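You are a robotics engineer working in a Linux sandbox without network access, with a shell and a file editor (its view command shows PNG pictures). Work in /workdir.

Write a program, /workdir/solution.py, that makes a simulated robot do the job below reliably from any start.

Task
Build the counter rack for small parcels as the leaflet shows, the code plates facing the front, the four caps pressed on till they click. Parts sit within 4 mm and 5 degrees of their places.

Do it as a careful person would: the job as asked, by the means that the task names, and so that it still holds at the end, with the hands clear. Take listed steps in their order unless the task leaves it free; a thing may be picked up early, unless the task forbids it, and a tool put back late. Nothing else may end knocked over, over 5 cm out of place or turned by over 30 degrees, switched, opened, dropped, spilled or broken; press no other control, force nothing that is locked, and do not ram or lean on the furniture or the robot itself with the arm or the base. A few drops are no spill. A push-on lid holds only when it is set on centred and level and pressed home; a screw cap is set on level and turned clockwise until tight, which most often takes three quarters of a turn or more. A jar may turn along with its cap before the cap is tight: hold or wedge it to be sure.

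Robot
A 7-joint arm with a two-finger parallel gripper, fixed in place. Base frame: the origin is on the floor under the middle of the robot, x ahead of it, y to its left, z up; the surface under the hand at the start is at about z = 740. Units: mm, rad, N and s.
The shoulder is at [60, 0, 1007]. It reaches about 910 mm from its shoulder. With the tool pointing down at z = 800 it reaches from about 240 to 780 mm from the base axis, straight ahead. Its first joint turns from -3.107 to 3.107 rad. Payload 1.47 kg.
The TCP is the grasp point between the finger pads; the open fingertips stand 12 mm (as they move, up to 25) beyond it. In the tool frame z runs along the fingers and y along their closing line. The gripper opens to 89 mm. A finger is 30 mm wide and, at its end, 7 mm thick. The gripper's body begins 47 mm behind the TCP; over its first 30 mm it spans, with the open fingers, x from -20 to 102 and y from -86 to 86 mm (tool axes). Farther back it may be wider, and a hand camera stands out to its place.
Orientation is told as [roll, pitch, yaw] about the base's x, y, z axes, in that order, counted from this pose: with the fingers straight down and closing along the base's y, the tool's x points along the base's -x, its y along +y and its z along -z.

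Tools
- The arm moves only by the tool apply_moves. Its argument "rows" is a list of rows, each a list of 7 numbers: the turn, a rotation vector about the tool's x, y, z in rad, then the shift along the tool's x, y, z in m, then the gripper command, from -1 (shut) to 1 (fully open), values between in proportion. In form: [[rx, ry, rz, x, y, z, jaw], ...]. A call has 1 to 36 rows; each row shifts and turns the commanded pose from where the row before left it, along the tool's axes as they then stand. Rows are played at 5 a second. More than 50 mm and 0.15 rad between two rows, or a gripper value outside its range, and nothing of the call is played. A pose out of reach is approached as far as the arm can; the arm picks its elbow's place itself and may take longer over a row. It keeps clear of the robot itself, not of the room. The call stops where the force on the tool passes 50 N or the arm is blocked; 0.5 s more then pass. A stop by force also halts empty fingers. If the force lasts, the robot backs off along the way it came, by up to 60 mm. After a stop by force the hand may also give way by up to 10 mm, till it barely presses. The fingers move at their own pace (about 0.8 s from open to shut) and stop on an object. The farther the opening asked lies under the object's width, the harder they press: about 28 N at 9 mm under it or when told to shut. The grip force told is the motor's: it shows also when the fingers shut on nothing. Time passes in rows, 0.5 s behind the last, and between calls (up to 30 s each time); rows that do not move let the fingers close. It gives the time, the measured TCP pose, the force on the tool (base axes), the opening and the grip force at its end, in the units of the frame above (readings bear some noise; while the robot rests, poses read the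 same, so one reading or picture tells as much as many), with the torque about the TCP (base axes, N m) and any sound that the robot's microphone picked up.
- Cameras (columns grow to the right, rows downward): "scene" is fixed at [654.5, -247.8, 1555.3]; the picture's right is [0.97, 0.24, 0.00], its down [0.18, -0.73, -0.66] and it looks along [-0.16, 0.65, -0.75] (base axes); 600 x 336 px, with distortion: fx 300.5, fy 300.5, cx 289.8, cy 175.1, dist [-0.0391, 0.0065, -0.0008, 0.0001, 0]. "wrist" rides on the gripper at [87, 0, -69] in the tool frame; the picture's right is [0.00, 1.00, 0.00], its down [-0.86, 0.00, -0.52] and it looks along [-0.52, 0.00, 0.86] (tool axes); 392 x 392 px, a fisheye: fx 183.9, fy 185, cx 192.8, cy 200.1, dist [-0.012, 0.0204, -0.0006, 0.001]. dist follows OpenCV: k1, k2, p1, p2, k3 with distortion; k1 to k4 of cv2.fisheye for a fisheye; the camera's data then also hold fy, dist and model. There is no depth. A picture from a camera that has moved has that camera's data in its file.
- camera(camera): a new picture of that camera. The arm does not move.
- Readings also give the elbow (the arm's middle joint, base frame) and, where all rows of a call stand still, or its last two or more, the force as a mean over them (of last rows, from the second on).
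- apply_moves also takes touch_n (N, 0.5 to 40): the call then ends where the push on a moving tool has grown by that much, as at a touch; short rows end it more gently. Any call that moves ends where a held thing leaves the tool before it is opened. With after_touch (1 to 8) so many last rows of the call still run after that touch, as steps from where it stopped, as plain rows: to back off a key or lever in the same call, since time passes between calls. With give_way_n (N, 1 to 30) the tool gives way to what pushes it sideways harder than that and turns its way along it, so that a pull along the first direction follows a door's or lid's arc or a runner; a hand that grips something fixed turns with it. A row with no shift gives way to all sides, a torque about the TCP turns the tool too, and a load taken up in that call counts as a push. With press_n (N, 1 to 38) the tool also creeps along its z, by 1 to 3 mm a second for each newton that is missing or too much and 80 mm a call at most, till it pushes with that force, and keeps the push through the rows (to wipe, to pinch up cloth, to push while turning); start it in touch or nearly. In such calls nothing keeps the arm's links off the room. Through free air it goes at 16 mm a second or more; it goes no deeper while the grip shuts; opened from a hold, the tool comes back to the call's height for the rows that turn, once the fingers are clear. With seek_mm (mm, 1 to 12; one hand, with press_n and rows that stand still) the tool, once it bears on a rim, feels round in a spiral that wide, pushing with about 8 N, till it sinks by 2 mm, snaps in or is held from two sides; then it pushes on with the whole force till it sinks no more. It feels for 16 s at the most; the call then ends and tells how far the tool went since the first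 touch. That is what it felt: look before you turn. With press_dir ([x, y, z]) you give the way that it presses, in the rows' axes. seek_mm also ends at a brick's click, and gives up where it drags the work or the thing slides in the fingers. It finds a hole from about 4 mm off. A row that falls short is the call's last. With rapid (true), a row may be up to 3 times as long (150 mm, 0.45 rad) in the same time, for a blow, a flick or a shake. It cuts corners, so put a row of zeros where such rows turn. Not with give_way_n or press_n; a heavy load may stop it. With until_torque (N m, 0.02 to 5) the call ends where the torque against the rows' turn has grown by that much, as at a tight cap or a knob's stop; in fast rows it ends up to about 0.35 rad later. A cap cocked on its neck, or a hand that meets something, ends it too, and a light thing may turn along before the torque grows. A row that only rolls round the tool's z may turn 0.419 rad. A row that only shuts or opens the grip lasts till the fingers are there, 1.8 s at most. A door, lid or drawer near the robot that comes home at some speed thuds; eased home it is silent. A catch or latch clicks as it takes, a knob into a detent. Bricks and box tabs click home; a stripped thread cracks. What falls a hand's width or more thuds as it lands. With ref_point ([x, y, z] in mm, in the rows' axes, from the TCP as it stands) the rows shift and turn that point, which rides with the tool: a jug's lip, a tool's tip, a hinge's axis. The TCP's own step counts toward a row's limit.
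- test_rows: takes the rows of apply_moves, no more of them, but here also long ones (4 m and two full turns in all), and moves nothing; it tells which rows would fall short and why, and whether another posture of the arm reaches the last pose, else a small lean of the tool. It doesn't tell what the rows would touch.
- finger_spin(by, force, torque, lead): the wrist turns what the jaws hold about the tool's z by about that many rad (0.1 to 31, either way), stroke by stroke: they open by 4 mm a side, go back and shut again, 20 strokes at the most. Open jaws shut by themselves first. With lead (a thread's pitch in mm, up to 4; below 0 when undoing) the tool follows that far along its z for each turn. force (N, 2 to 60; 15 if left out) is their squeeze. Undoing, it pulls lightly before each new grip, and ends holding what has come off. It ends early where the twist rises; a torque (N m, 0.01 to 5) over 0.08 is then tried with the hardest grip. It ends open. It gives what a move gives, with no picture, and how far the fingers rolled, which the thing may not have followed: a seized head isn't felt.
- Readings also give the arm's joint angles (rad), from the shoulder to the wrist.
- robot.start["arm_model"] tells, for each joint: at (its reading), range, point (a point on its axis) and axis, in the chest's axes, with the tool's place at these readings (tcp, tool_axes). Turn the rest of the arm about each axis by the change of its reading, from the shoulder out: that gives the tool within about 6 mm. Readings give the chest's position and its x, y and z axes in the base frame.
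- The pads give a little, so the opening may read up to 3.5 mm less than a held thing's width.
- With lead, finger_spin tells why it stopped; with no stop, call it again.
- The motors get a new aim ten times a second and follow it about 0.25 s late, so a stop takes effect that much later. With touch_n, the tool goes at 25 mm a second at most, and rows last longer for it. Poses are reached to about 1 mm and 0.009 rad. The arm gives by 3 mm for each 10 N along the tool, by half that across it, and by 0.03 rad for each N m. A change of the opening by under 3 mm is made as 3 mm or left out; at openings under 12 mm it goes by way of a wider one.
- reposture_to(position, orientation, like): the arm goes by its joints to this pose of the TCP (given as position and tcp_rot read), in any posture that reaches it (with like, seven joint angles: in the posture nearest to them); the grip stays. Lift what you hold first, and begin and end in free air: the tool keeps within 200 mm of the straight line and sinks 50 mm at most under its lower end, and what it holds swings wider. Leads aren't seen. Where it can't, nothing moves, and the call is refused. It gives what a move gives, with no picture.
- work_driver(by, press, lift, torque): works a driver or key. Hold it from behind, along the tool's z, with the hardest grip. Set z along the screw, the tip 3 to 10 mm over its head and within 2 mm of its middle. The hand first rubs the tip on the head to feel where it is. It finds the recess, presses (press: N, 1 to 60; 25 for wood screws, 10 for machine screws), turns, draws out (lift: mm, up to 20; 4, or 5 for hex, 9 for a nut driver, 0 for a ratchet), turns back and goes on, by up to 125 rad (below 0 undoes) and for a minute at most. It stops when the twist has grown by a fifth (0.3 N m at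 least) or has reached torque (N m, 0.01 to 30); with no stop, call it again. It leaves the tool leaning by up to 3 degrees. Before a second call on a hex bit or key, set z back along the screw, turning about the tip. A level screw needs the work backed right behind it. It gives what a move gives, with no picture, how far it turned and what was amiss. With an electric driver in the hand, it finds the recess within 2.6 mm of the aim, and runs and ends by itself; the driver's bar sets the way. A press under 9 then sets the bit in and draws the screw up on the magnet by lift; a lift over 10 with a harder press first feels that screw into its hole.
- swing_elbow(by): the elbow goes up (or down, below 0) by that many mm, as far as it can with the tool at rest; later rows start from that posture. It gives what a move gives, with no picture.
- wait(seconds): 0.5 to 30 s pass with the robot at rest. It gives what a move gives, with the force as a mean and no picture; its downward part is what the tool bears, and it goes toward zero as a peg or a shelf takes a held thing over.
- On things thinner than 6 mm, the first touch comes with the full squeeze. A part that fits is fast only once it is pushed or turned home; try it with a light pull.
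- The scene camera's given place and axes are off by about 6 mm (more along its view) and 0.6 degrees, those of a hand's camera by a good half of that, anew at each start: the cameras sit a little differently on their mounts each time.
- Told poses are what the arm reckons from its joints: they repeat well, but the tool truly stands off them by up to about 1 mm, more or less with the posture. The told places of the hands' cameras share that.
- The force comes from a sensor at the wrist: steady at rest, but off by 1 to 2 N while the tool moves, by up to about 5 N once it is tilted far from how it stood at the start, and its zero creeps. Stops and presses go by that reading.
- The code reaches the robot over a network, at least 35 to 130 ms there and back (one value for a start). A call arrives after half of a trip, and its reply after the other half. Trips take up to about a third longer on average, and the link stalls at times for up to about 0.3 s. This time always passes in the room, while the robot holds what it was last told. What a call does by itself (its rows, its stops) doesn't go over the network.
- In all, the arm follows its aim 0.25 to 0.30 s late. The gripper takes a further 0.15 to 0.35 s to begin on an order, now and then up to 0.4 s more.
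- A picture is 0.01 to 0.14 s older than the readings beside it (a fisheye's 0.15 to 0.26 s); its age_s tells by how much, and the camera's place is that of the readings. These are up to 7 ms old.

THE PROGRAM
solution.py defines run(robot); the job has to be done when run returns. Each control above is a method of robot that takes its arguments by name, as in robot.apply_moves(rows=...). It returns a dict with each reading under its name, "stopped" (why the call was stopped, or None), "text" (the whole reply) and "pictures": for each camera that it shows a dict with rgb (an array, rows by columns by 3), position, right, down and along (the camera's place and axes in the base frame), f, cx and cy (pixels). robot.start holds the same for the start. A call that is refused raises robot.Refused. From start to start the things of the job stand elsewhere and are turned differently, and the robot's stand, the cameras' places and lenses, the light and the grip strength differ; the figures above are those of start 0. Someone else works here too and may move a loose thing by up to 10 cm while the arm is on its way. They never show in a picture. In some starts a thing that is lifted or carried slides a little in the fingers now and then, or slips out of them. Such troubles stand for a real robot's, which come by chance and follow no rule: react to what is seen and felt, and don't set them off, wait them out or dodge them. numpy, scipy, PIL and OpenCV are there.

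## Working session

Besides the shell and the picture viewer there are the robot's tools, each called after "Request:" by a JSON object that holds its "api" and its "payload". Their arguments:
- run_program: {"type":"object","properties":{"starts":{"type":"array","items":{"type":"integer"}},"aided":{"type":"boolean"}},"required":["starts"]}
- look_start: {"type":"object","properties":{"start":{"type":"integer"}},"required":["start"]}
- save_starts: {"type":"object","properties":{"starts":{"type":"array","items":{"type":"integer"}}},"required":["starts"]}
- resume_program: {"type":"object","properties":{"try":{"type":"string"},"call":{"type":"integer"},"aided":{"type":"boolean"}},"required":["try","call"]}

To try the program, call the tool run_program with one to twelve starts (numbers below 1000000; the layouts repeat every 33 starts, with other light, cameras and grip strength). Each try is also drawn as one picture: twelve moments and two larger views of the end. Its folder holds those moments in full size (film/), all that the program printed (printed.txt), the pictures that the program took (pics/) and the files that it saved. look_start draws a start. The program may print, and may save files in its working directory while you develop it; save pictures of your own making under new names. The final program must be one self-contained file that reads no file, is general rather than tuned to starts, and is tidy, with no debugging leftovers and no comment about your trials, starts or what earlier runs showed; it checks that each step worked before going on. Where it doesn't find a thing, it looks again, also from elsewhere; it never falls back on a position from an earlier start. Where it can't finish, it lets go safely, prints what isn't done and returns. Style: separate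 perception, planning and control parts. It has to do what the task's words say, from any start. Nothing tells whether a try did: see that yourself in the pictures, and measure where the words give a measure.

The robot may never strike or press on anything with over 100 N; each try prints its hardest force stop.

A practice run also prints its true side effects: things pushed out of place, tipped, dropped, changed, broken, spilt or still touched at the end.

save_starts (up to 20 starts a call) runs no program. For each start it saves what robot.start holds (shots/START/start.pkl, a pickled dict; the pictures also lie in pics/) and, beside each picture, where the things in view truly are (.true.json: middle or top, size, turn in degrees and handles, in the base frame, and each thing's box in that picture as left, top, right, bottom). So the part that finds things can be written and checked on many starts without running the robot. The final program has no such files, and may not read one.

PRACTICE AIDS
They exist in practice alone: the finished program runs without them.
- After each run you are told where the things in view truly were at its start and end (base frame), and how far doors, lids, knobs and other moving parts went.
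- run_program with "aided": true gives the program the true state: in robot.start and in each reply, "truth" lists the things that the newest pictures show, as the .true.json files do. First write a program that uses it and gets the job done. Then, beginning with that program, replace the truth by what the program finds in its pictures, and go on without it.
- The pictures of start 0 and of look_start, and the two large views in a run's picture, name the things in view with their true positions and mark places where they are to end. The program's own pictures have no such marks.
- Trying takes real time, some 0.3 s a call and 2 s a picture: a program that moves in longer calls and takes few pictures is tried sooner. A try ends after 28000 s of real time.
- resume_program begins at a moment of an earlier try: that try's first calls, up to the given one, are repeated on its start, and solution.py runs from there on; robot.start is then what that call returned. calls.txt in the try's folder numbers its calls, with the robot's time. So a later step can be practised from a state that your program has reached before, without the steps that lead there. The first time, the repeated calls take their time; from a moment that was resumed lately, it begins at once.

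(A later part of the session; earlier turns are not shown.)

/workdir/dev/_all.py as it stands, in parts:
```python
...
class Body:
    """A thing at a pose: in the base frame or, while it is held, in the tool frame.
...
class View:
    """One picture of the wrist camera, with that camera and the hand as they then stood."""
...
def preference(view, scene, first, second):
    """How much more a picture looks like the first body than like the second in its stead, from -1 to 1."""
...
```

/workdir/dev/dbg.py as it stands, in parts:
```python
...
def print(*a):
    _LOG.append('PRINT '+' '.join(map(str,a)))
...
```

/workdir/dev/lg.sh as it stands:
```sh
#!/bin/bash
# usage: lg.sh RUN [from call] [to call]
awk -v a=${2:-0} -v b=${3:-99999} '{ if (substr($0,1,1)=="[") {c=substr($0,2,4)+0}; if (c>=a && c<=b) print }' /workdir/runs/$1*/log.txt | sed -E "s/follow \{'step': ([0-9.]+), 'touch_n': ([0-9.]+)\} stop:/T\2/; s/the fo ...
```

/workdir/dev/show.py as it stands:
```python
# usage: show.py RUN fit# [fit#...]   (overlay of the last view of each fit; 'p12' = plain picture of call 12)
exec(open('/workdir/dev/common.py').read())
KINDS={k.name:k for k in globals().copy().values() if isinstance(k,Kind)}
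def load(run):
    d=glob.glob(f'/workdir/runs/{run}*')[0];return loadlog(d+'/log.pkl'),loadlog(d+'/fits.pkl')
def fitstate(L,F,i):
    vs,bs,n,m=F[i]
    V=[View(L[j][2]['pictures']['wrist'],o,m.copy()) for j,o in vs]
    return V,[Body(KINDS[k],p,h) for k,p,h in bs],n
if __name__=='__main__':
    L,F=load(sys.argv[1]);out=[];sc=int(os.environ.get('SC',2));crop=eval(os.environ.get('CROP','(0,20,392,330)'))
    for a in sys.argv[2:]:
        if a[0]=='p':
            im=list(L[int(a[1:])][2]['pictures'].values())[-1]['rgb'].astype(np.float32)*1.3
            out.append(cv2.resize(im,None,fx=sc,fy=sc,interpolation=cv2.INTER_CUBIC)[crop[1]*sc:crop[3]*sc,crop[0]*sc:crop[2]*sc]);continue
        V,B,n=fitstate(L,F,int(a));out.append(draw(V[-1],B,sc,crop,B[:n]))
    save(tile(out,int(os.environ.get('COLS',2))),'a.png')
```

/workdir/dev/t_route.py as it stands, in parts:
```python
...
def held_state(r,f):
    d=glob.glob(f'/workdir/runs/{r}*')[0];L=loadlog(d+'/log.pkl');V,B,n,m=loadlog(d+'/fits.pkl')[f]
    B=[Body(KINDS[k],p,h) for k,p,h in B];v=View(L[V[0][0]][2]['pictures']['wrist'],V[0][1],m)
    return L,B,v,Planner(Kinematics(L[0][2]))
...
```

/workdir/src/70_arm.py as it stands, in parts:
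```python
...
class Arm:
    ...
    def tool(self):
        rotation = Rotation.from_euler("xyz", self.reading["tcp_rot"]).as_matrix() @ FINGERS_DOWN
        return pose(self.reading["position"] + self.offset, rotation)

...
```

```bash
cd /workdir; W=170 dev/lg.sh 035_start1 689 716; grep -n "CAP" src/20_parts.py src/55_steps.py src/45_scene.py; cat src/35_fit.py | sed -n 95,148p
```

```text
[689 1734] hunt#22 cap r 38 1.22 [759. 324. 751.] up[-0.7 0.7 0. ]; 1.20 [759. 324. 751.] up[-0.7 0.7 0. ]; 1.18 [759. 325. 751.] up[-0.7 0.7 0. ]
[689 1734] flips cap [1.94] -> [2.47] 
[689 1734] EXAMINED 1.21 [759. 324. 751.] up[-0.7 0.7 0. ]
[689 1734] SURVEY base 503,421,760 -55/0; leaflet 684,615,873 -40/0; tray 692,229,748 -45/0; stand 377,643,754 135/0; green c 442,379,772 -55/0; purple 442,378,860 -55/0;
[691 1753] fit#172 cap 0.80 (1.0 -1.0 0 | 0 0 -1.0);
[691 1753] flips cap [2.47] -> [2.28] 
[691 1753] GRASP cap at [ 0. 11.5 7.2] out [0. 1. 0.] w 14.5 tilt 20 slant 20 depth 15 open 36 -> table[517. 168. 752.] up[0. 1. 0.]
[693 1756] T5 None left (0.3 -0.2 0 | 0 0.1 0) F [-0.4 -0.3 -1.3] w 36.3 
[695 1760] T10 None left (0.2 0.3 0 | 0 0 0) F [-0.5 -0.4 -1.3] w 15.2 
[696 1760] fit#173 held cap slid -0.8 tell 0.60 (-0.2 0 -0.9 | 0 1.1 0)
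[696 1760] TOOK cap w 15.2 F [-0.5 -0.4 -1.3] q [ 0.1 -0.4]
[698 1765] fit#174 held cap slid -0.2 tell 0.58 (0.3 0 -0.1 | 0 0 0)
[700 1769] T4 None left (0.5 -0.3 0.6 | 0.2 0 -0.3) F [-0.5 -0.4 -1.3] w 15.2 
[701 1769] fit#175 held cap slid -0.1 tell 0.64 (0.2 0 -0.1 | 0 0 0)
[702 1770] T4 None left (0.7 -0.4 -0.3 | 0.1 0 0.2) F [-0.6 -0.4 -1.3] w 15.2 
[703 1771] T3 row 3:he force on the tool left (2.3 0.2 -6.7 | 0.1 0 0.2) F [-0.7 -0.7 -0.7] w 15.2 
[703 1771] LOWER cap True height 0.1 q [ 0.3 -1.5] 
[706 1775] fit#176 cap 0.60 (-0.4 0.4 0 | 0 0 -0.6);
[708 1785] fit#177 cap 0.85 (0.2 -1.2 0 | 0 0 -0.2);
[708 1785] flips cap [2.28] -> [2.4] 
[708 1785] GRASP cap at [ 0. 11.5 14.5] out [0. 0. 1.] w 23 tilt 50 slant 40 depth 12.5 open 45 -> step
[710 1789] T5 None left (0.3 -0.4 -0.4 | -0.3 -0.1 -0.2) F [-0.4 -0.5 -1.3] w 45.3 
[712 1793] T10 None left (0.3 -0.2 -0.1 | 0 0 -0.1) F [ 0. -0.4 -1.5] w 23.2 
[713 1793] fit#178 held cap slid -0.2 tell 0.60 (-0.2 -0.1 -0.1 | 0 0 0)
[713 1793] TOOK cap w 23.2 F [ 0. -0.4 -1.5] q [ 0.4 -0.8]
[715 1800] fit#179 base 0.77 (-0.2 -0.5 0.1 | 0 0 0);
[715 1800] fit#180 post 0.59 (0.2 0 0 | 0 0.1 0);
[715 1800] fit#181 held cap slid -0.5 tell 0.63 (0 -0.1 -0.8 | 0 0 0)
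src/20_parts.py:28:CAP_HEIGHT, CAP_DEPTH = 14.5, 10.0
src/20_parts.py:91:    return (tube(0, 0, (8.3, 8.3), 3.2, (0, CAP_DEPTH), DARK) + block(11.5, 11.5, (CAP_DEPTH, 13.3), DARK)
src/20_parts.py:92:            + block(11.5, 11.5, (13.3, CAP_HEIGHT), DARK, top_inset=(1.2, 1.2)))
src/20_parts.py:200:CAP = Kind("cap", cap_blocks(), 4, [Grip(Z * CAP_HEIGHT, across, 23, (11.5,)) for across in (X, Y)],
src/20_parts.py:201:           [Grip(side * 11.5 + Z * CAP_HEIGHT / 2, across, width, (15,), side)
src/20_parts.py:202:            for side in SIDES for across, width in ((np.cross(Z, side), 23), (Z, CAP_HEIGHT))]
src/20_parts.py:203:           + [Grip(side * offset + Z * CAP_HEIGHT * (end > 0), np.cross(Z, side), 23, (12.5,), Z * end)
src/20_parts.py:206:CAP_TOP = [Grip(Z * CAP_HEIGHT, across, 0, (TOUCH,)) for across in (X, Y)]
src/20_parts.py:216:KIT = {PANEL: 1, FRONT_BEAM: 1, REAR_BEAM: 1, WIRE_BACK: 1, POST: 4, DIVIDER: 5, GREEN_PLATE: 1, PURPLE_PLATE: 1, CAP: 4}
src/55_steps.py:59:    caps = [step(CAP, (i * POST_X, j * POST_Y, top_z - CAP_DEPTH), CAP_DEPTH, [posts[i, j]]) for i, j in CORNERS]
    others = [other for other in scene if other is not body]
    for view in views:
        seen = Body(body.kind, body.pose)
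        if refine([view], others, [seen], (6, 6, 4, 0.007, 0.007, 0.015)) > 0.4:
            view.slack = twist_between(view.told, body.pose @ inverse(seen.pose) @ view.camera) - view.mount
    fit(views, scene, [Freedom([body], (10, 10, 0.1, 1e-4, 1e-4, 0.03))], MOUNT_SPREAD, (3.0, 2.0, 1.5, 1.5))


def tone(colours):
    return np.log(np.asarray(colours, np.float32) + 12)


def colour_miss(view, scene, body):
    """How far the picture's colours over a body are from the body's own, whatever the brightness."""
    points = apply(body.pose, body.shape.skin)
    _, expected, owner = view.render([body, *scene, view.hand], points)
    ratio = (tone(view.sample(view.project(points))) - tone(expected))[owner == 0]
    return np.abs(ratio - np.median(ratio)).mean() if len(ratio) else np.inf


def preference(view, scene, first, second):
    """How much more a picture looks like the first body than like the second in its stead, from -1 to 1."""
    fineness, area = 2, np.zeros(2 * np.array(view.image.shape[:2]), np.uint8)
    for body in (first, second):
        pixels = view.project(apply(body.pose, body.shape.skin))
        cv2.fillConvexPoly(area, cv2.convexHull(np.rint(fineness * pixels).astype(np.int32)), 1)
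    pixels = np.argwhere(cv2.dilate(area, np.ones((13, 13))))[:, ::-1] / fineness
    pixels = pixels[view.shows(pixels)][::1 + len(pixels) // 30000]
    points = view.camera[:3, 3] + view.rays(pixels)
    _, behind, owner = blocked = view.render([*scene, view.hand], points)
    meant, hits = [], []
    for body in (first, second):
        depth, colour, own = view.render([body], points)
        hits.append((own == 0) & (depth < blocked[0] + 0.5))
        meant.append(tone(np.where(hits[-1][:, None], colour, behind)))
    seen, meant, hits = tone(view.sample(pixels)), np.array(meant), np.array(hits)
    alike, clear = np.abs(meant[0] - meant[1]).max(1) < 0.02, (owner != len(scene)) | hits.all(0)
    for own in (True, False):
        sample = alike & clear & (hits == own).all(0)
        meant[hits == own] += np.median((seen - meant[0])[sample], axis=0) if sample.any() else 0
    apart, off = (a - 0.6 * a.mean(1, keepdims=True) for a in (meant[0] - meant[1], seen - meant.mean(0)))
    size = np.linalg.norm(apart, axis=1) + 1e-6
    weight = np.minimum(size / 0.3, 1) * (clear & ~alike)
    return weight @ (2 * (off * apart).sum(1) / size ** 2).clip(-1, 1) / (weight.sum() + 15 * fineness ** 2)


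def weigh_flips(views, scene, part):
    """Adds what the pictures tell of which way round a part is, and turns it the likeliest way."""
    flips, others = part.kind.flips, [body for body in scene if body is not part]
    for index in 1 + np.flatnonzero(part.leads[1:] < 3):
        part.leads[index] += sum(preference(view, others, part, Body(part.kind, part.pose @ flips[index])) for view in views)
    best = part.leads.argmin()
    part.pose, part.leads = part.pose @ flips[best], part.leads[np.arange(len(flips)) ^ best] - part.leads[best]
```

```bash
cd /workdir; SC=3 CROP="(126,140,260,274)" COLS=4 python dev/show.py 035_start1 172 173 177 178 181 p717 p718 p719 2>&1 | tail -3; W=170 dev/lg.sh 035_start1 716 730
```

```text
    vs,bs,n,m=F[i]
              ~^^^
IndexError: list index out of range
[717 1805] T4 None left (-0.2 0.2 0.2 | 0 0 0.1) F [ 0. -0.4 -1.4] w 23.2 
[718 1805] fit#182 base 0.78 (0.2 0.1 0.3 | 0.1 0 0);
[718 1805] fit#183 post 0.58 (0.1 0 0 | 0 0.1 0);
[718 1805] fit#184 held cap slid -0.1 tell 0.67 (-0.1 0 -0.3 | 0 0 0)
[719 1809] T4 None left (0 0.5 0.3 | 0 -0.1 0.1) F [-0.1 -0.4 -1.5] w 23.2 
[720 1810] T3 row 3:he force on the tool left (15.4 0.4 -12.9 | 0 -0.1 0.1) F [ 0. -0.4 -0.8] w 23.2 
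[720 1810] LOWER cap False height 13.1 q [ 0.3 -0.3] 
[722 1812] T4 None left (0 -0.7 0.2 | 0 -0.1 0.1) F [ 0. -0.4 -1.5] w 23.2 
[723 1812] fit#185 base 0.76 (-0.2 -0.2 0 | 0.1 0 0);
[723 1812] fit#186 post 0.58 (0 -0.1 0 | 0.1 0 0);
[723 1812] fit#187 held cap slid -0.1 tell 0.71 (-0.1 -0.1 -0.2 | 0 0 0)
[724 1816] T4 None left (-0.2 -0.7 0.3 | -0.1 -0.1 0) F [ 0. -0.3 -1.4] w 23.2 
[725 1818] T3 row 3:he force on the tool left (15.7 -0.5 -12.5 | -0.1 0.3 0) F [ 0. -0.4 -0.8] w 23.2 
[725 1818] LOWER cap False height 13.0 q [ 0.3 -0.3] 
[727 1820] T4 None left (-0.6 0.4 -0.7 | 0 -0.2 0) F [-0.1 -0.4 -1.7] w 23.2 
[728 1820] fit#188 base 0.78 (0.1 0.2 0 | 0 0 0);
[728 1820] fit#189 post 0.58 (0 0 0 | 0 0 0);
[728 1820] fit#190 held cap slid 0.1 tell 0.70 (-0.2 -0.1 -0.1 | 0 0 0)
[729 1824] T4 None left (-0.1 0.6 0.7 | 0 -0.3 0) F [ 0.1 -0.5 -1.6] w 23.2 
[730 1825] T3 row 3:he force on the tool left (15.5 0.4 -12.4 | -0.1 0 0) F [ 0. -0.6 -0.9] w 23.2 
[730 1825] LOWER cap False height 12.9 q [ 0.3 -0.3] 
```

View /workdir/dev/a.png

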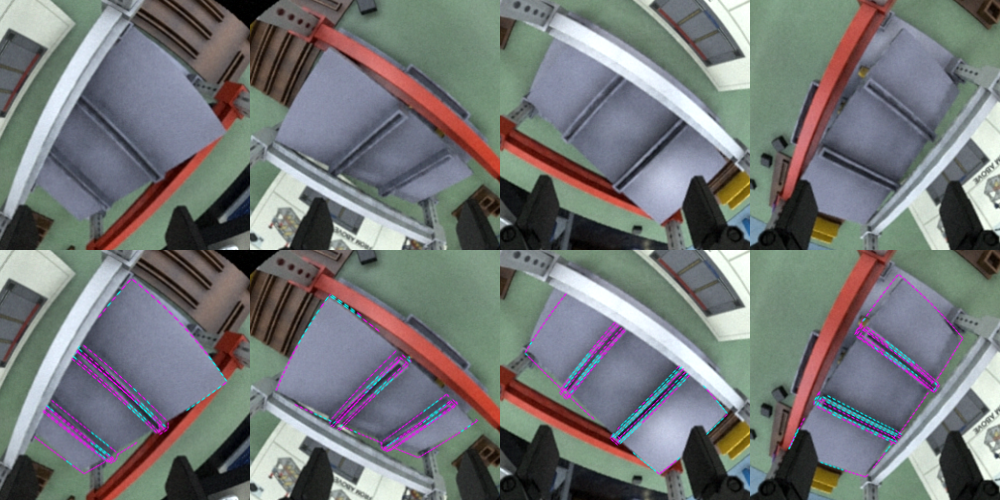

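```bash
cd /workdir; grep -n "glob" dev/*.py | head; sed -i "s#glob.glob(f'/workdir/runs/{r}\*')\[0\]#sorted(glob.glob(f'/workdir/runs/{r}*'),key=len)[0]#" dev/*.py; sed -i 's#/workdir/runs/$1\*/log.txt#/workdir/runs/$1/log.txt#' dev/lg.sh; grep -n "glob\." dev/*.py | grep -v sorted
```

```text
dev/common.py:1:import sys,pickle,glob,json,os,time
dev/common.py:3:src=''.join(open(f).read() for f in sorted(glob.glob('/workdir/src/*.py')))
dev/dbg.py:103:        S=_G['resume'];K={k.name:k for k in globals().copy().values() if isinstance(k,Kind)}
dev/drop.py:3:_DROP=globals().get('_DROP',dict(p=0.35,kinds=None,seed=0))
dev/ed.py:2:    import glob
dev/ed.py:3:    p=glob.glob('/workdir/src/'+p+'*')[0] if '/' not in p else p
dev/hv.py:4:    d=glob.glob(f'/workdir/runs/{run}*')[0];L=loadlog(d+'/log.pkl');H=loadlog(d+'/hunts.pkl')[i];m=H['mount'].copy()
dev/l1.py:5:    for f in glob.glob(f'/workdir/shots/{n}/pics/*.true.json'):
dev/lint.py:6:        if s.is_global() and s.is_referenced() and s.get_name() not in G and not hasattr(builtins,s.get_name()):print('UNDEFINED',t.get_name(),s.get_name())
dev/res.py:2:import sys,glob,pickle,base64,zlib,subprocess
dev/ed.py:3:    p=glob.glob('/workdir/src/'+p+'*')[0] if '/' not in p else p
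dev/hv.py:4:    d=glob.glob(f'/workdir/runs/{run}*')[0];L=loadlog(d+'/log.pkl');H=loadlog(d+'/hunts.pkl')[i];m=H['mount'].copy()
dev/l1.py:5:    for f in glob.glob(f'/workdir/shots/{n}/pics/*.true.json'):
dev/res.py:3:d=glob.glob(f'/workdir/runs/{sys.argv[1]}*')[0];S=pickle.load(open(d+'/states.pkl','rb'))
dev/show.py:5:    d=glob.glob(f'/workdir/runs/{run}*')[0];return loadlog(d+'/log.pkl'),loadlog(d+'/fits.pkl')
dev/t_flip.py:5:    d=glob.glob(f'/workdir/runs/{run}*')[0];L,F=load(run);lines=open(d+'/log.txt').read().split('\n');res={}
dev/t_hunt.py:3:    L,F=load(run);d=glob.glob(f'/workdir/runs/{run}*')[0]
dev/t_plan.py:3:    d=glob.glob(f'/workdir/runs/{run}*')[0];L=loadlog(d+'/log.pkl');S=loadlog(d+'/states.pkl');S=S[call or max(S)]
dev/t_plan2.py:3:run=sys.argv[1];d=glob.glob(f'/workdir/runs/{run}*')[0];S=loadlog(d+'/states.pkl');K={sum(i is not None for i,_ in v['steps']):k for k,v in S.items()}
dev/t_q.py:3:L=pickle.load(open(glob.glob(f'/workdir/runs/{sys.argv[1]}*')[0]+'/log.pkl','rb'))
dev/t_top.py:3:    d=glob.glob(f'/workdir/runs/{run}')[0];L=loadlog(d+'/log.pkl')
```

```bash
cd /workdir; sed -i -E "s#glob\.glob\((f'/workdir/runs/[^']*\*')\)\[0\]#sorted(glob.glob(\1),key=len)[0]#" dev/*.py; SC=3 CROP="(126,140,260,274)" COLS=4 python dev/show.py 035_start1 172 173 177 178 181 p718 2>&1 | tail -3
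```

```text
(no output)
```

View /workdir/dev/a.png

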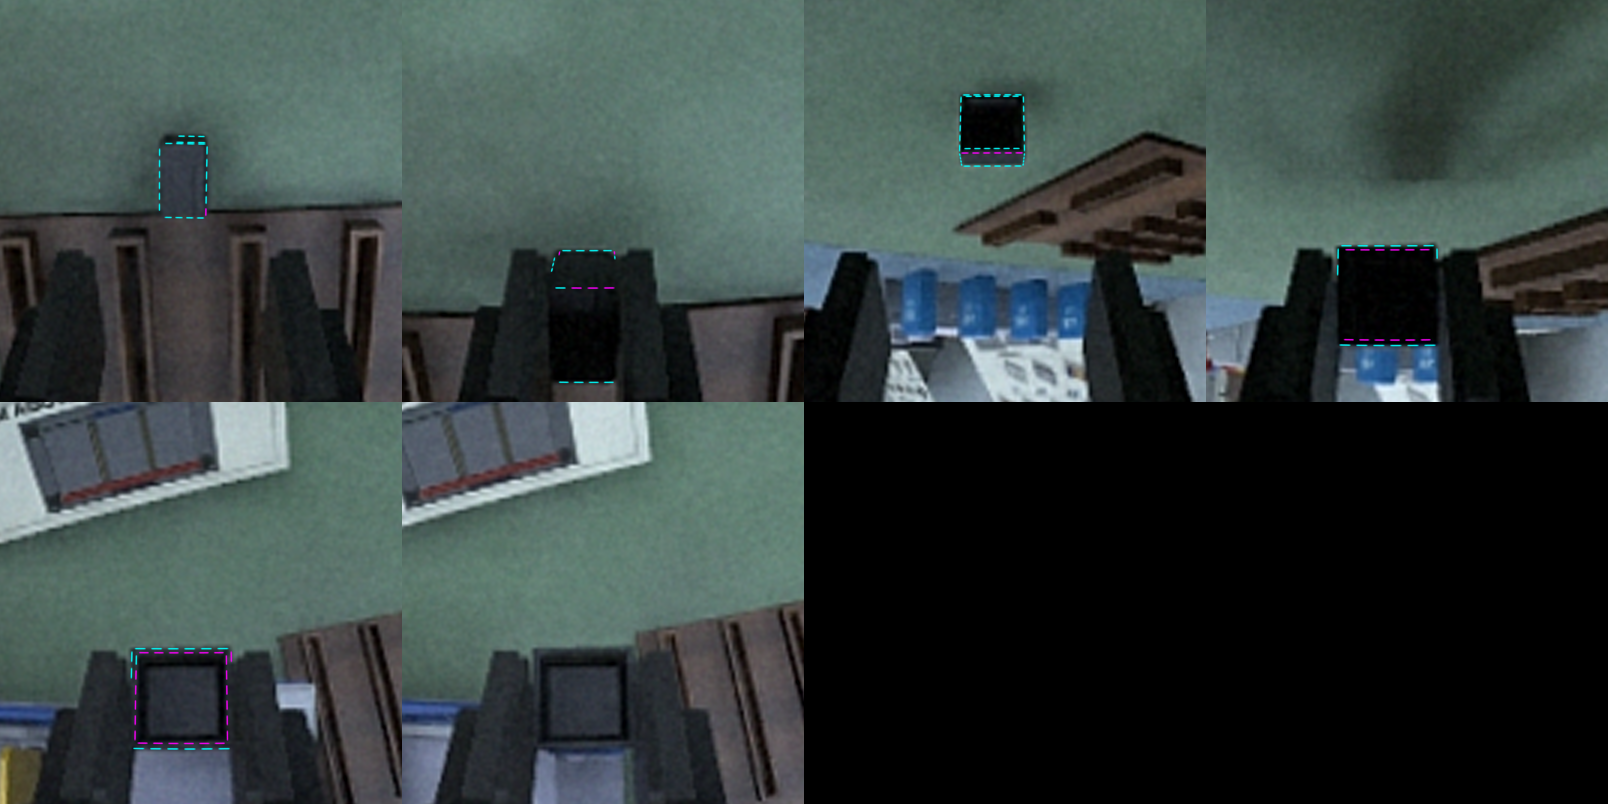

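```bash
cd /workdir; grep -n "def right_way_round" -A32 src/42_hunt.py; cat src/45_scene.py | sed -n 1,187p
```

```text
149:    def right_way_round(self, found, last):
150-        """The merit and the part, flipped as suits the pictures and the pose that it last had.
151-
152-        A short fall seldom turns a part over, and no fall is likely to turn a long one end for end.
153-        """
154-        kind, size = self.kind, self.shape.high - self.shape.low
155-        part = max((self.judge(found.pose @ flip, 0.8) for flip in kind.flips), key=lambda entry: entry[0])[1]
156-        steadiness = Z * (0.1 + np.exp(-abs(last.middle[2] - part.middle[2]) / 40))
157-        steadiness[size.argmax()] += size.max() / 500 * (last.kind is kind)
158-        kept = np.array([max((part.pose @ flip @ symmetry * last.pose)[:3, :3].sum(0) @ steadiness
159-                             for symmetry in kind.symmetries) for flip in kind.flips])
160-        part.leads = kept[0] - kept
161-        weigh_flips(nearest_views(self.views, part, 4), self.bodies, part)
162-        merit, fitted = self.judge(part.pose, 0.8)
163-        part.pose = fitted.pose
164-        return merit, part
165-
# ======================================================================================
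# Perception: where everything is
# ======================================================================================

ON_TABLE = flat_pose(0, 0, TABLE_Z)
HALF_TURN = flat_pose(0, 0, 0, np.pi)
STANDING = (1.5, 1.5, 0.5, 0.001, 0.001, 0.008)
SETTLED = (0.3, 0.3, 0.3, 0.001, 0.001, 0.002)
SEATED = (1.0, 1.0, 0.7, 0.008, 0.008, 0.008)
IN_SLOT = (1.5, 1.5, 0.4, 0.015, 0.015, 0.015)
GRIPPED = (0.8, 0.3, 0.8, 0.003, 0.005, 0.003)
SLID = (0.8, 0.3, 1.2, 0.003, 0.025, 0.003)
GOOD_SHARE, ROUGH_SHARE = 0.36, 0.2


def play(body):
    """The spread and the pivot of a thing that was last seen from afar: it stays on what bears it."""
    if body.carrier:
        return IN_SLOT, np.eye(4)
    yaw = yaw_of(body.pose) if abs(body.pose[2, 0]) < 0.7 else yaw_of(body.pose @ flat_pose(0, 0, 0, QUARTER))
    pivot = inverse(body.pose) @ flat_pose(*body.middle, yaw)
    radius = np.linalg.norm(apply(inverse(pivot), body.shape.corners)[..., :2], axis=-1).max()
    if body.kind is PANEL:
        return (4.0, 4.0, 5.0, 0.06, 0.06, 0.025), pivot
    return (4.0, 4.0, 0.2, 0.001, 0.001, np.clip(5 / radius, 0.025, 0.3)), pivot


def nearest_views(views, body, count=2):
    """The views that show the body largest."""
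    def size(view):
        points = apply(body.pose, body.shape.edge_points[::5])
        seen = view.shows(view.project(points)) & (view.render([view.hand], points)[2] < 0)
        return seen.mean() / np.linalg.norm(body.middle - view.camera[:3, 3])
    return sorted(views, key=size, reverse=True)[:count]


def telling_share(view, scene, part, way):
    """The share of a held part's edges that the picture confirms, among those that a slide that way would move."""
    outline = Outline(view, part, scene)
    if not len(outline):
        return 0.0
    outline.match(1.5)
    motion = np.abs(outline.linearise()[1][:, :3] @ (way @ part.pose[:3, :3]))
    weight = outline.weight * np.minimum(motion / 0.5, 1) ** 2
    return (weight * outline.strength * np.exp(-(outline.offset / 0.9) ** 2)).sum() / (weight.sum() + 0.1)


def bite_of(part, grasp, down):
    """How far a held part can slide down before it leaves the fingertips."""
    tips = np.array([(x, 0, fingertip_reach(grasp.grip.width)) for x in (-15, 15)])
    return (tips @ down).max() - (apply(part.pose, part.shape.corners) @ down).min()


def refine_held(view, scene, part, grasp):
    """Fits the held part where it was, unless the picture clearly shows that it slid; returns how far it slid."""
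    before, down = grasp.hold, unit(-view.tool[2, :3] * [1, 0, 1])
    part.pose, slid = before, (before @ grasp.tool)[:3, 3] @ down
    slides = np.arange(min(0.0, 1.5 - slid), min(bite_of(part, grasp, down), 48), 3.0)
    fits = []
    for slide, spread, handicap in [(0.0, GRIPPED, 0.0)] + [(slide, SLID, 0.17) for slide in slides]:
        part.pose = shifted(before, down * slide)
        refine([view], scene, [part], spread, grasp.pads)
        fits.append((telling_share(view, scene, part, down) - handicap, part.pose))
        if fits[0][0] > 0.5:
            break
    part.pose = max(fits, key=lambda entry: entry[0])[1]
    if part.pose is not fits[0][1]:
        grasp.hold = grasp.between_pads(part.pose)
    return ((part.pose - before) @ grasp.pads)[:3, 3] @ down


class Scene:
    """The bodies on the table, as far as the pictures have shown them."""

    def __init__(self):
        self.bodies, self.table, self.last_seen = [], None, {}

    def of(self, kind):
        return [body for body in self.bodies if body.kind is kind]

    def without(self, *bodies):
        return [body for body in self.bodies if body not in bodies]

    def load(self, carrier):
        return [body for body in self.bodies if body.carrier is carrier]

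    def loose(self):
        """The parts that lie on their own."""
        return [body for body in self.load(None) if body.kind in KIT and not body.held]

    def move(self, body, at):
        """Puts a body, with all that it carries, at a pose."""
        for part in self.load(body):
            part.pose = at @ inverse(body.pose) @ part.pose
        body.pose = at

    def track(self, views, body, spread=None):
        """Fits a body with its load near where it was; returns whether the pictures show it there."""
        before, (usual, pivot) = body.pose, play(body)
        confirmed = refine(views, self.bodies, [body] + self.load(body), spread or usual, pivot) >= GOOD_SHARE
        if not confirmed:
            self.move(body, before)
        return confirmed

    def judge(self, views, kind, at):
        """The share and the bodies of a thing, with what it comes with, fitted near that pose."""
        body = Body(kind, at)
        bodies = [body] + [Body(part, at @ place, carrier=body) for part, place in CONTENTS.get(kind, [])]
        views = nearest_views(views, body)
        if kind is PANEL:
            refine(views, self.bodies, bodies, *play(body))
        return refine(views, self.bodies, bodies, *play(body)), bodies

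    def find(self, top, kind, wanted=1, least=GOOD_SHARE):
        """Adds up to so many things of a kind from the map; returns how many it found."""
        rest = shifted(ON_TABLE, Z * 10) if kind is PANEL else ON_TABLE
        turns = {BASE: (0, np.pi), FRONT_BEAM: (0, np.pi), REAR_BEAM: (0, np.pi), STAND: (0, np.pi / 2)}.get(kind, (0,))
        judged, found = [], []
        for score, start in top.candidates(kind, rest, 2 * wanted + 1, self.bodies):
            for angle in turns:
                share, bodies = self.judge(top.views, kind, start @ flat_pose(0, 0, 0, angle))
                judged.append((share + score, share, bodies))
            if wanted == 1 and max(entry[1] for entry in judged) > 0.6:
                break
        for _, share, bodies in sorted(judged, key=lambda entry: -entry[0]):
            if share >= least and len(found) < wanted and all(gap(bodies[0].pose, at)[0] > 20 for at in found):
                found.append(bodies[0].pose)
                bodies[0].leads[2:3] = 0
                self.bodies += bodies
        return len(found)

    def find_again(self, top, body):
        """Finds a known holder with its load, where it was or where it has been moved."""
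        before = body.pose
        starts = [min((at @ flat_pose(0, 0, 0, k * np.pi / 2) for k in range(4)), key=lambda at: gap(at, before)[1])
                  for _, at in top.candidates(body.kind, ON_TABLE, 3, self.without(body, *self.load(body)))]
        for start in [before] + starts:
            self.move(body, start)
            if self.track(nearest_views(top.views, body), body):
                return
        self.move(body, before)

    def find_holders(self, top):
        """Starts anew with the base, the leaflet, the tray and the stand; returns the kinds that were not seen."""
        self.bodies, self.table = [], top.table
        return [kind for kind in HOLDERS if not self.find(top, kind, least=ROUGH_SHARE)]

    def confirm_holders(self, top):
        for kind in HOLDERS:
            self.find_again(top, self.of(kind)[0])

    def missing(self):
        """One entry for each part of the kit whose place is not known."""
        return [kind for kind, count in KIT.items() for _ in range(count - len(self.of(kind)))]

    def find_parts(self, top):
        """Finds the parts that stand on the table as they came."""
        for kind in dict.fromkeys(self.missing()):
            self.find(top, kind, self.missing().count(kind))

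    def lose(self, part):
        """Takes a part out of the scene, but remembers how it last stood."""
        self.bodies.remove(part)
        self.last_seen[part.kind] = part

    def confirm_loose(self, top):
        """Forgets the loose parts that are no longer where they were, and adds the panel's trestle once it is bare."""
        for part in self.loose():
            before = part.pose
            if not self.track(nearest_views(top.views, part), part):
                self.lose(part)
            elif gap(before, part.pose)[0] < 2:
                part.pose = before
        if not self.of(TRESTLE):
            self.find(top, TRESTLE)

    def read_plates(self, view, tray):
        """Adds the plates in the tray's pockets, each with the colour and the facing that the picture shows."""
        plates = []
        for x, y in TRAY_POCKETS:
            options = [Body(kind, tray.pose @ flat_pose(x, y, TRAY_DECK, yaw), carrier=tray)
                       for kind in (GREEN_PLATE, PURPLE_PLATE) for yaw in (0, np.pi)]
            plates.append(min(options, key=lambda plate: colour_miss(view, self.bodies, plate)))
        if plates[0].kind is not plates[1].kind:
            self.bodies += plates
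        return plates[0].kind is not plates[1].kind
```

```bash
cd /workdir; sed -n 125,260p src/20_parts.py
```

```text
        self.width, self.depths, self.on_edges = width, depths, on_edges


def card_handles(along, length, height, thickness):
    """Grips for a flat part that has tumbled: by its faces from any edge, and by its edges from either face."""
    normal, grips = np.cross(Z, along), []
    for side in (-1, 1):
        face = normal * side * thickness / 2
        grips += [Grip(along * station + Z * height * (side > 0), normal, thickness, (20, 9), Z * side)
                  for station in np.linspace(-1, 1, 3) * (length / 2 - 18)]
        grips += [Grip(face + along * station + Z * height / 2, Z, height, (thickness - 1.2,), normal * side, True)
                  for station in np.linspace(-1, 1, 7) * (length / 2 - 8)]
        for level in (height / 2, height - 12):
            grips.append(Grip(along * side * length / 2 + Z * level, normal, thickness, (20, 9), along * side))
            if length < MAX_OPENING - 15:
                grips.append(Grip(face + Z * level, along, length, (thickness - 1.2,), normal * side, True))
    return grips


def sleeve_handles(levels, depth):
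    """Grips on a sleeve's shoulder, closing along the part, by which it can be rolled over."""
    return [Grip((x, side * 11.9, level), X, 23.8, (depth,), Y * side)
            for x in (-POST_X, POST_X) for side in (-1, 1) for level in levels]


class Kind:
    """A kind of thing: its shape, the turns that leave it the same, and how it can be gripped and laid down.

    `grips` suit it as it comes and `handles` serve where they do not; `lies` are turns in which it stays on a table;
    `flips` are the turns after which it takes up much the same room: none, foot up, end for end, and both.
    """

    def __init__(self, name, blocks, turns=1, grips=(), handles=(), lies=(0 * X,), stencil=None, piece=6.0, holes=()):
        self.name, self.shape, self.grips, self.handles = name, Shape(blocks, piece, holes), list(grips), list(handles)
        self.symmetries = [flat_pose(0, 0, 0, 2 * np.pi * k / turns) for k in range(turns)]
        self.lies = [turn(vector) for vector in lies]
        centre = pose(Z * self.shape.middle)
        self.flips = [centre @ pose(rotation=turn(axis * np.pi)) @ inverse(centre)
                      for axis in (0 * X, X, Z, Y)[:4 if turns == 1 else 2]]
        self.stencil = stencil or [b for b in blocks if b[1] == blocks[0][1]]

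    def lying(self, rotation):
        """The pose in which it rests on the table, so turned, with its middle over the origin."""
        lowest = ((self.shape.corners - self.shape.middle) @ rotation[2]).min()
        return pose(Z * (TABLE_Z - lowest), rotation) @ pose(-self.shape.middle)


def beam_kind(name, blocks):
    handles = [Grip((x, side * 5.9, BEAM_HEIGHT / 2), Z, BEAM_HEIGHT, (13,), Y * side)
               for x in (0, -50, 50, -90, 90) for side in (-1, 1)]
    handles += [Grip((x, 0, 0), Y, 11.8, (11,), -Z) for x in (-55, 55, -90, 90)]
    handles += [Grip((x, 0, BEAM_HEIGHT), Y, 11.8, (8.5,)) for x in (-55, 55, -90, 90)]
    return Kind(name, blocks, 1, [Grip((x, 0, BEAM_HEIGHT), Y, 11.8, (8.5,)) for x in (0, -25, 25)],
                handles + sleeve_handles((3, BEAM_HEIGHT - 3), 5.2), np.outer(range(4), X * QUARTER))


def plate_kind(name, colour):
    return Kind(name, plate_blocks(colour), 1, [Grip((0, 0, 36), Y, 3.9, (22, 16, 9))], card_handles(X, 64, 36, 3.9),
                (X * QUARTER, -X * QUARTER))


BASE = Kind("base", base_blocks(), 1, [Grip((x, 0, SLOT_TOP), X, 11.2, (9,)) for x in LOWER_SLOTS])
FRONT_BEAM, REAR_BEAM = beam_kind("front beam", front_beam_blocks()), beam_kind("rear beam", beam_blocks(WHITE))
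GREEN_PLATE, PURPLE_PLATE = plate_kind("green code plate", GREEN), plate_kind("purple code plate", PURPLE)
PANEL = Kind("shelf panel", panel_blocks(), 2, [Grip((x, 0, PANEL_HEIGHT), X, 11.4, (9,)) for x in UPPER_SLOTS])
POST = Kind("post", post_blocks(), 4, [Grip(Z * POST_LENGTH, across, 16, (48, 34)) for across in (X, Y)],
            [Grip(side * 8 + Z * z, np.cross(Z, side), 16, (14,), side) for side in SIDES for z in (20, 45, 125, 155)]
            + [Grip(0 * Z, across, 16, (34,), -Z) for across in (X, Y)], [X * QUARTER],
            holes=[(side * 8 + Z * z, side) for side in SIDES for z in range(26, 159, 12)])
WIRE_BACK = Kind("wire back", wire_back_blocks(), 2, [Grip((x, 0, 52), Y, 8, (19,)) for x in (0, -15, 15)],
                 [Grip((x, 0, 33.5), Y, 23.8, (22,)) for x in (-POST_X, POST_X)] + sleeve_handles((25,), 9)
                 + [Grip((x, side * 4, 27.5), Z, 49, (11,), Y * side) for x in (0, -60, 60) for side in (-1, 1)],
                 (0 * X, X * QUARTER))
DIVIDER = Kind("divider", divider_blocks(), 2,
               [Grip((0, y, 46), X, 3.1, (31, 22)) for y in (0, -20, 20)], card_handles(Y, 100, 46, 3.1), [Y * QUARTER])
CAP = Kind("cap", cap_blocks(), 4, [Grip(Z * CAP_HEIGHT, across, 23, (11.5,)) for across in (X, Y)],
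           [Grip(side * 11.5 + Z * CAP_HEIGHT / 2, across, width, (15,), side)
            for side in SIDES for across, width in ((np.cross(Z, side), 23), (Z, CAP_HEIGHT))]
           + [Grip(side * offset + Z * CAP_HEIGHT * (end > 0), np.cross(Z, side), 23, (12.5,), Z * end)
              for side in SIDES for offset, end in ((0, -1), (11.5, -1), (11.5, 1))], np.outer(range(3), X * QUARTER),
           piece=4.0)
CAP_TOP = [Grip(Z * CAP_HEIGHT, across, 0, (TOUCH,)) for across in (X, Y)]

TRAY = Kind("tray", tray_blocks(), stencil=block(97, (-139, -60), (0, 8), BROWN) + block(85, 52, (5, 50), YELLOW))
STAND = Kind("stand", stand_blocks(), 2, stencil=block(46, 48, (0, STAND_TOP), BROWN))
TRESTLE = Kind("trestle", block((-75.5, -64.5), 45, (0, 14.8), BROWN) + block((64.5, 75.5), 45, (0, 14.8), BROWN)
               + block(64.5, 8, (0, 4), BROWN), 2)
LEAFLET = Kind("leaflet", leaflet_blocks(), piece=12.0,
               stencil=block(208, (0, 30), (0, 1), CREAM) + block(240, (-30, 0), (0, 1), TABLE)
               + block((215, 240), 30, (0, 1), TABLE) + block((-240, -215), 30, (0, 1), TABLE))
HOLDERS = (BASE, LEAFLET, TRAY, STAND)
KIT = {PANEL: 1, FRONT_BEAM: 1, REAR_BEAM: 1, WIRE_BACK: 1, POST: 4, DIVIDER: 5, GREEN_PLATE: 1, PURPLE_PLATE: 1, CAP: 4}
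CONTENTS = {TRAY: [(DIVIDER, flat_pose(x, 0, TRAY_DECK)) for x in TRAY_SLOTS],
            STAND: [(POST, flat_pose(x, y, STAND_DECK)) for x, y in STAND_SOCKETS]}


def fingertip_reach(opening):
    """How far the fingertips stand beyond the TCP."""
    return np.interp(opening, (0, 30, 44, 67, MAX_OPENING), (25, 25, 24, 19.8, 12.5))


@functools.cache
def hand_shape(opening):
    """Fingers, links, body, camera and wrist in the tool frame."""
    tip, inner = fingertip_reach(opening), opening / 2
    blocks = (block(21, 52, (-77, -47), WHITE) + block(38, 54, (-150, -77), WHITE)
              + block(50, 50, (-290, -150), WHITE) + block((-58, -38), 30, (-135, -77), DARK)
              + block((72, 104), 22, (-105, -49), DARK) + block((38, 72), 10, (-135, -85), DARK))
    for side in (-1, 1):
        for near, far, thickness in ((0, 20, 7), (20, 36, 10), (36, 43, 13), (43, 56, 19)):
            blocks += block(15, (side * inner, side * (inner + thickness)), (tip - far, tip - near), DARK)
        blocks += block(18, (side * inner, side * (inner + 34)), (-47, min(tip - 56, -44)), DARK)
        blocks += block(18, (side * 52, side * max(inner + 42, 66)), (-100, -47), DARK)
    return Shape(blocks, piece=8.0)


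class Body:
    """A thing at a pose: in the base frame or, while it is held, in the tool frame.

    `leads` tell, for each flip of its kind, how much the evidence so far favours this pose over the flipped one.
    """

    def __init__(self, kind, at, held=False, shape=None, carrier=None):
        self.kind, self.shape, self.pose, self.held, self.carrier = kind, shape or kind.shape, at, held, carrier
        self.leads = np.array([0, np.inf, np.inf, np.inf])[:len(kind.flips) if kind else 1]

    @property
    def middle(self):
        return apply(self.pose, self.shape.middle)

    @property
    def length(self):
        """The vector from one end to the other."""
        size = self.shape.high - self.shape.low
        return self.pose[:3, size.argmax()] * size.max()
```

```bash
cd /workdir; cat > dev/t_hf.py <<'E'
exec(open('/workdir/dev/show.py').read().split("if __name__")[0])
import collections
res=collections.defaultdict(list)
for r in sys.argv[1:]:
    L,F=load(r);d=sorted(glob.glob(f'/workdir/runs/{r}*'),key=len)[0]
    n=0
    for line in open(d+'/log.txt'):
        if 'TOOK' in line:n=0
        if ' held ' in line and 'fit#' in line:
            n+=1
            if n!=1:continue
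            f=int(line.split('#')[1].split()[0]);V,B,_,m=F[f]
            B=[Body(KINDS[k],p,h) for k,p,h in B];v=View(L[V[0][0]][2]['pictures']['wrist'],V[0][1],m)
            if not any(k in B[0].kind.name for k in ('beam','cap','wire','plate')):continue
            at=v.tool@B[0].pose
            p=[round(preference(v,B[1:],Body(B[0].kind,at),Body(B[0].kind,at@fl)),2) for fl in B[0].kind.flips[1:]]
            res[B[0].kind.name].append((r[4:],f,*p))
for k,v in res.items():print(k,' '.join(f"{x[0][5:]}#{x[1]}:"+'/'.join('%.1f'%y for y in x[2:]) for x in v))
E
python dev/t_hf.py 035_start1 035_start4 035_start6 035_start8 035_start10 035_start27 035_start32
```

```text
green code plate 1#3:0.1/0.1/-0.2 1#5:0.4/0.4/-0.0 4#1:-0.1/0.1/0.0 4#3:-0.2/-0.1/0.0 6#1:-0.2/-0.3/0.0 6#3:-0.4/-0.1/0.0 8#3:0.0/0.0/0.0 8#5:0.0/0.0/0.0 10#1:0.0/0.0/0.0 10#3:0.0/0.0/0.0 27#1:0.2/0.2/-0.1 27#3:0.4/0.4/-0.1 32#3:0.0/0.0/0.0 32#5:0.0/0.0/0.0
rear beam 1#66:0.3/0.3/0.2 4#65:0.1/0.0/0.0 4#66:-0.0/0.2/0.0 4#71:0.7/0.7/0.2 4#78:0.2/0.2/0.2 6#79:0.6/0.6/0.1 8#82:0.4/0.4/0.1 10#63:0.3/0.3/0.3 27#62:-0.0/-0.0/-0.1 32#86:0.5/0.5/0.2
front beam 1#74:0.7/0.7/0.1 1#77:0.6/0.6/0.1 4#87:0.5/0.5/-0.0 6#88:0.6/0.6/0.1 8#91:0.5/0.5/0.1 10#72:0.4/0.5/-0.2 27#70:0.6/0.6/0.1 27#73:0.6/0.6/0.0 32#95:0.5/0.5/-0.0
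purple code plate 1#95:0.4/0.4/-0.1 4#104:-0.1/0.0/0.0 4#107:-0.3/-0.5/0.0 6#107:0.7/0.7/0.8 6#108:0.6/0.6/0.7 6#114:0.7/0.7/0.8 6#122:0.0/-0.4/0.0 8#111:0.0/-0.1/0.0 10#95:0.0/0.0/0.0 27#95:0.4/0.4/-0.1 32#118:0.0/0.0/0.0
wire back 1#126:0.7 4#134:0.6 6#149:0.7 8#140:0.6 10#122:0.6 27#137:0.6 27#138:0.6 27#145:0.6 32#168:0.6
cap 1#135:0.5 1#143:0.6 1#144:0.6 1#149:-0.2 1#156:0.8 1#165:0.5 1#173:-0.1 1#174:-0.1 1#181:-0.4 1#228:-0.5 4#143:0.6 4#152:0.4 4#161:0.1 4#170:-0.7 6#158:0.5 6#167:0.5 6#176:0.6 6#185:0.6 8#152:0.8 8#161:0.6 8#170:0.3 8#178:0.1 8#181:-0.4 8#188:0.7 10#131:0.4 10#140:-0.5 10#149:0.2 10#158:0.2 10#161:-0.4 27#154:0.4 27#163:0.5 27#172:-0.1 27#181:0.5 32#177:0.5 32#186:0.6 32#195:0.3 32#207:0.2 32#208:0.0 32#213:-0.4 32#220:0.7
```

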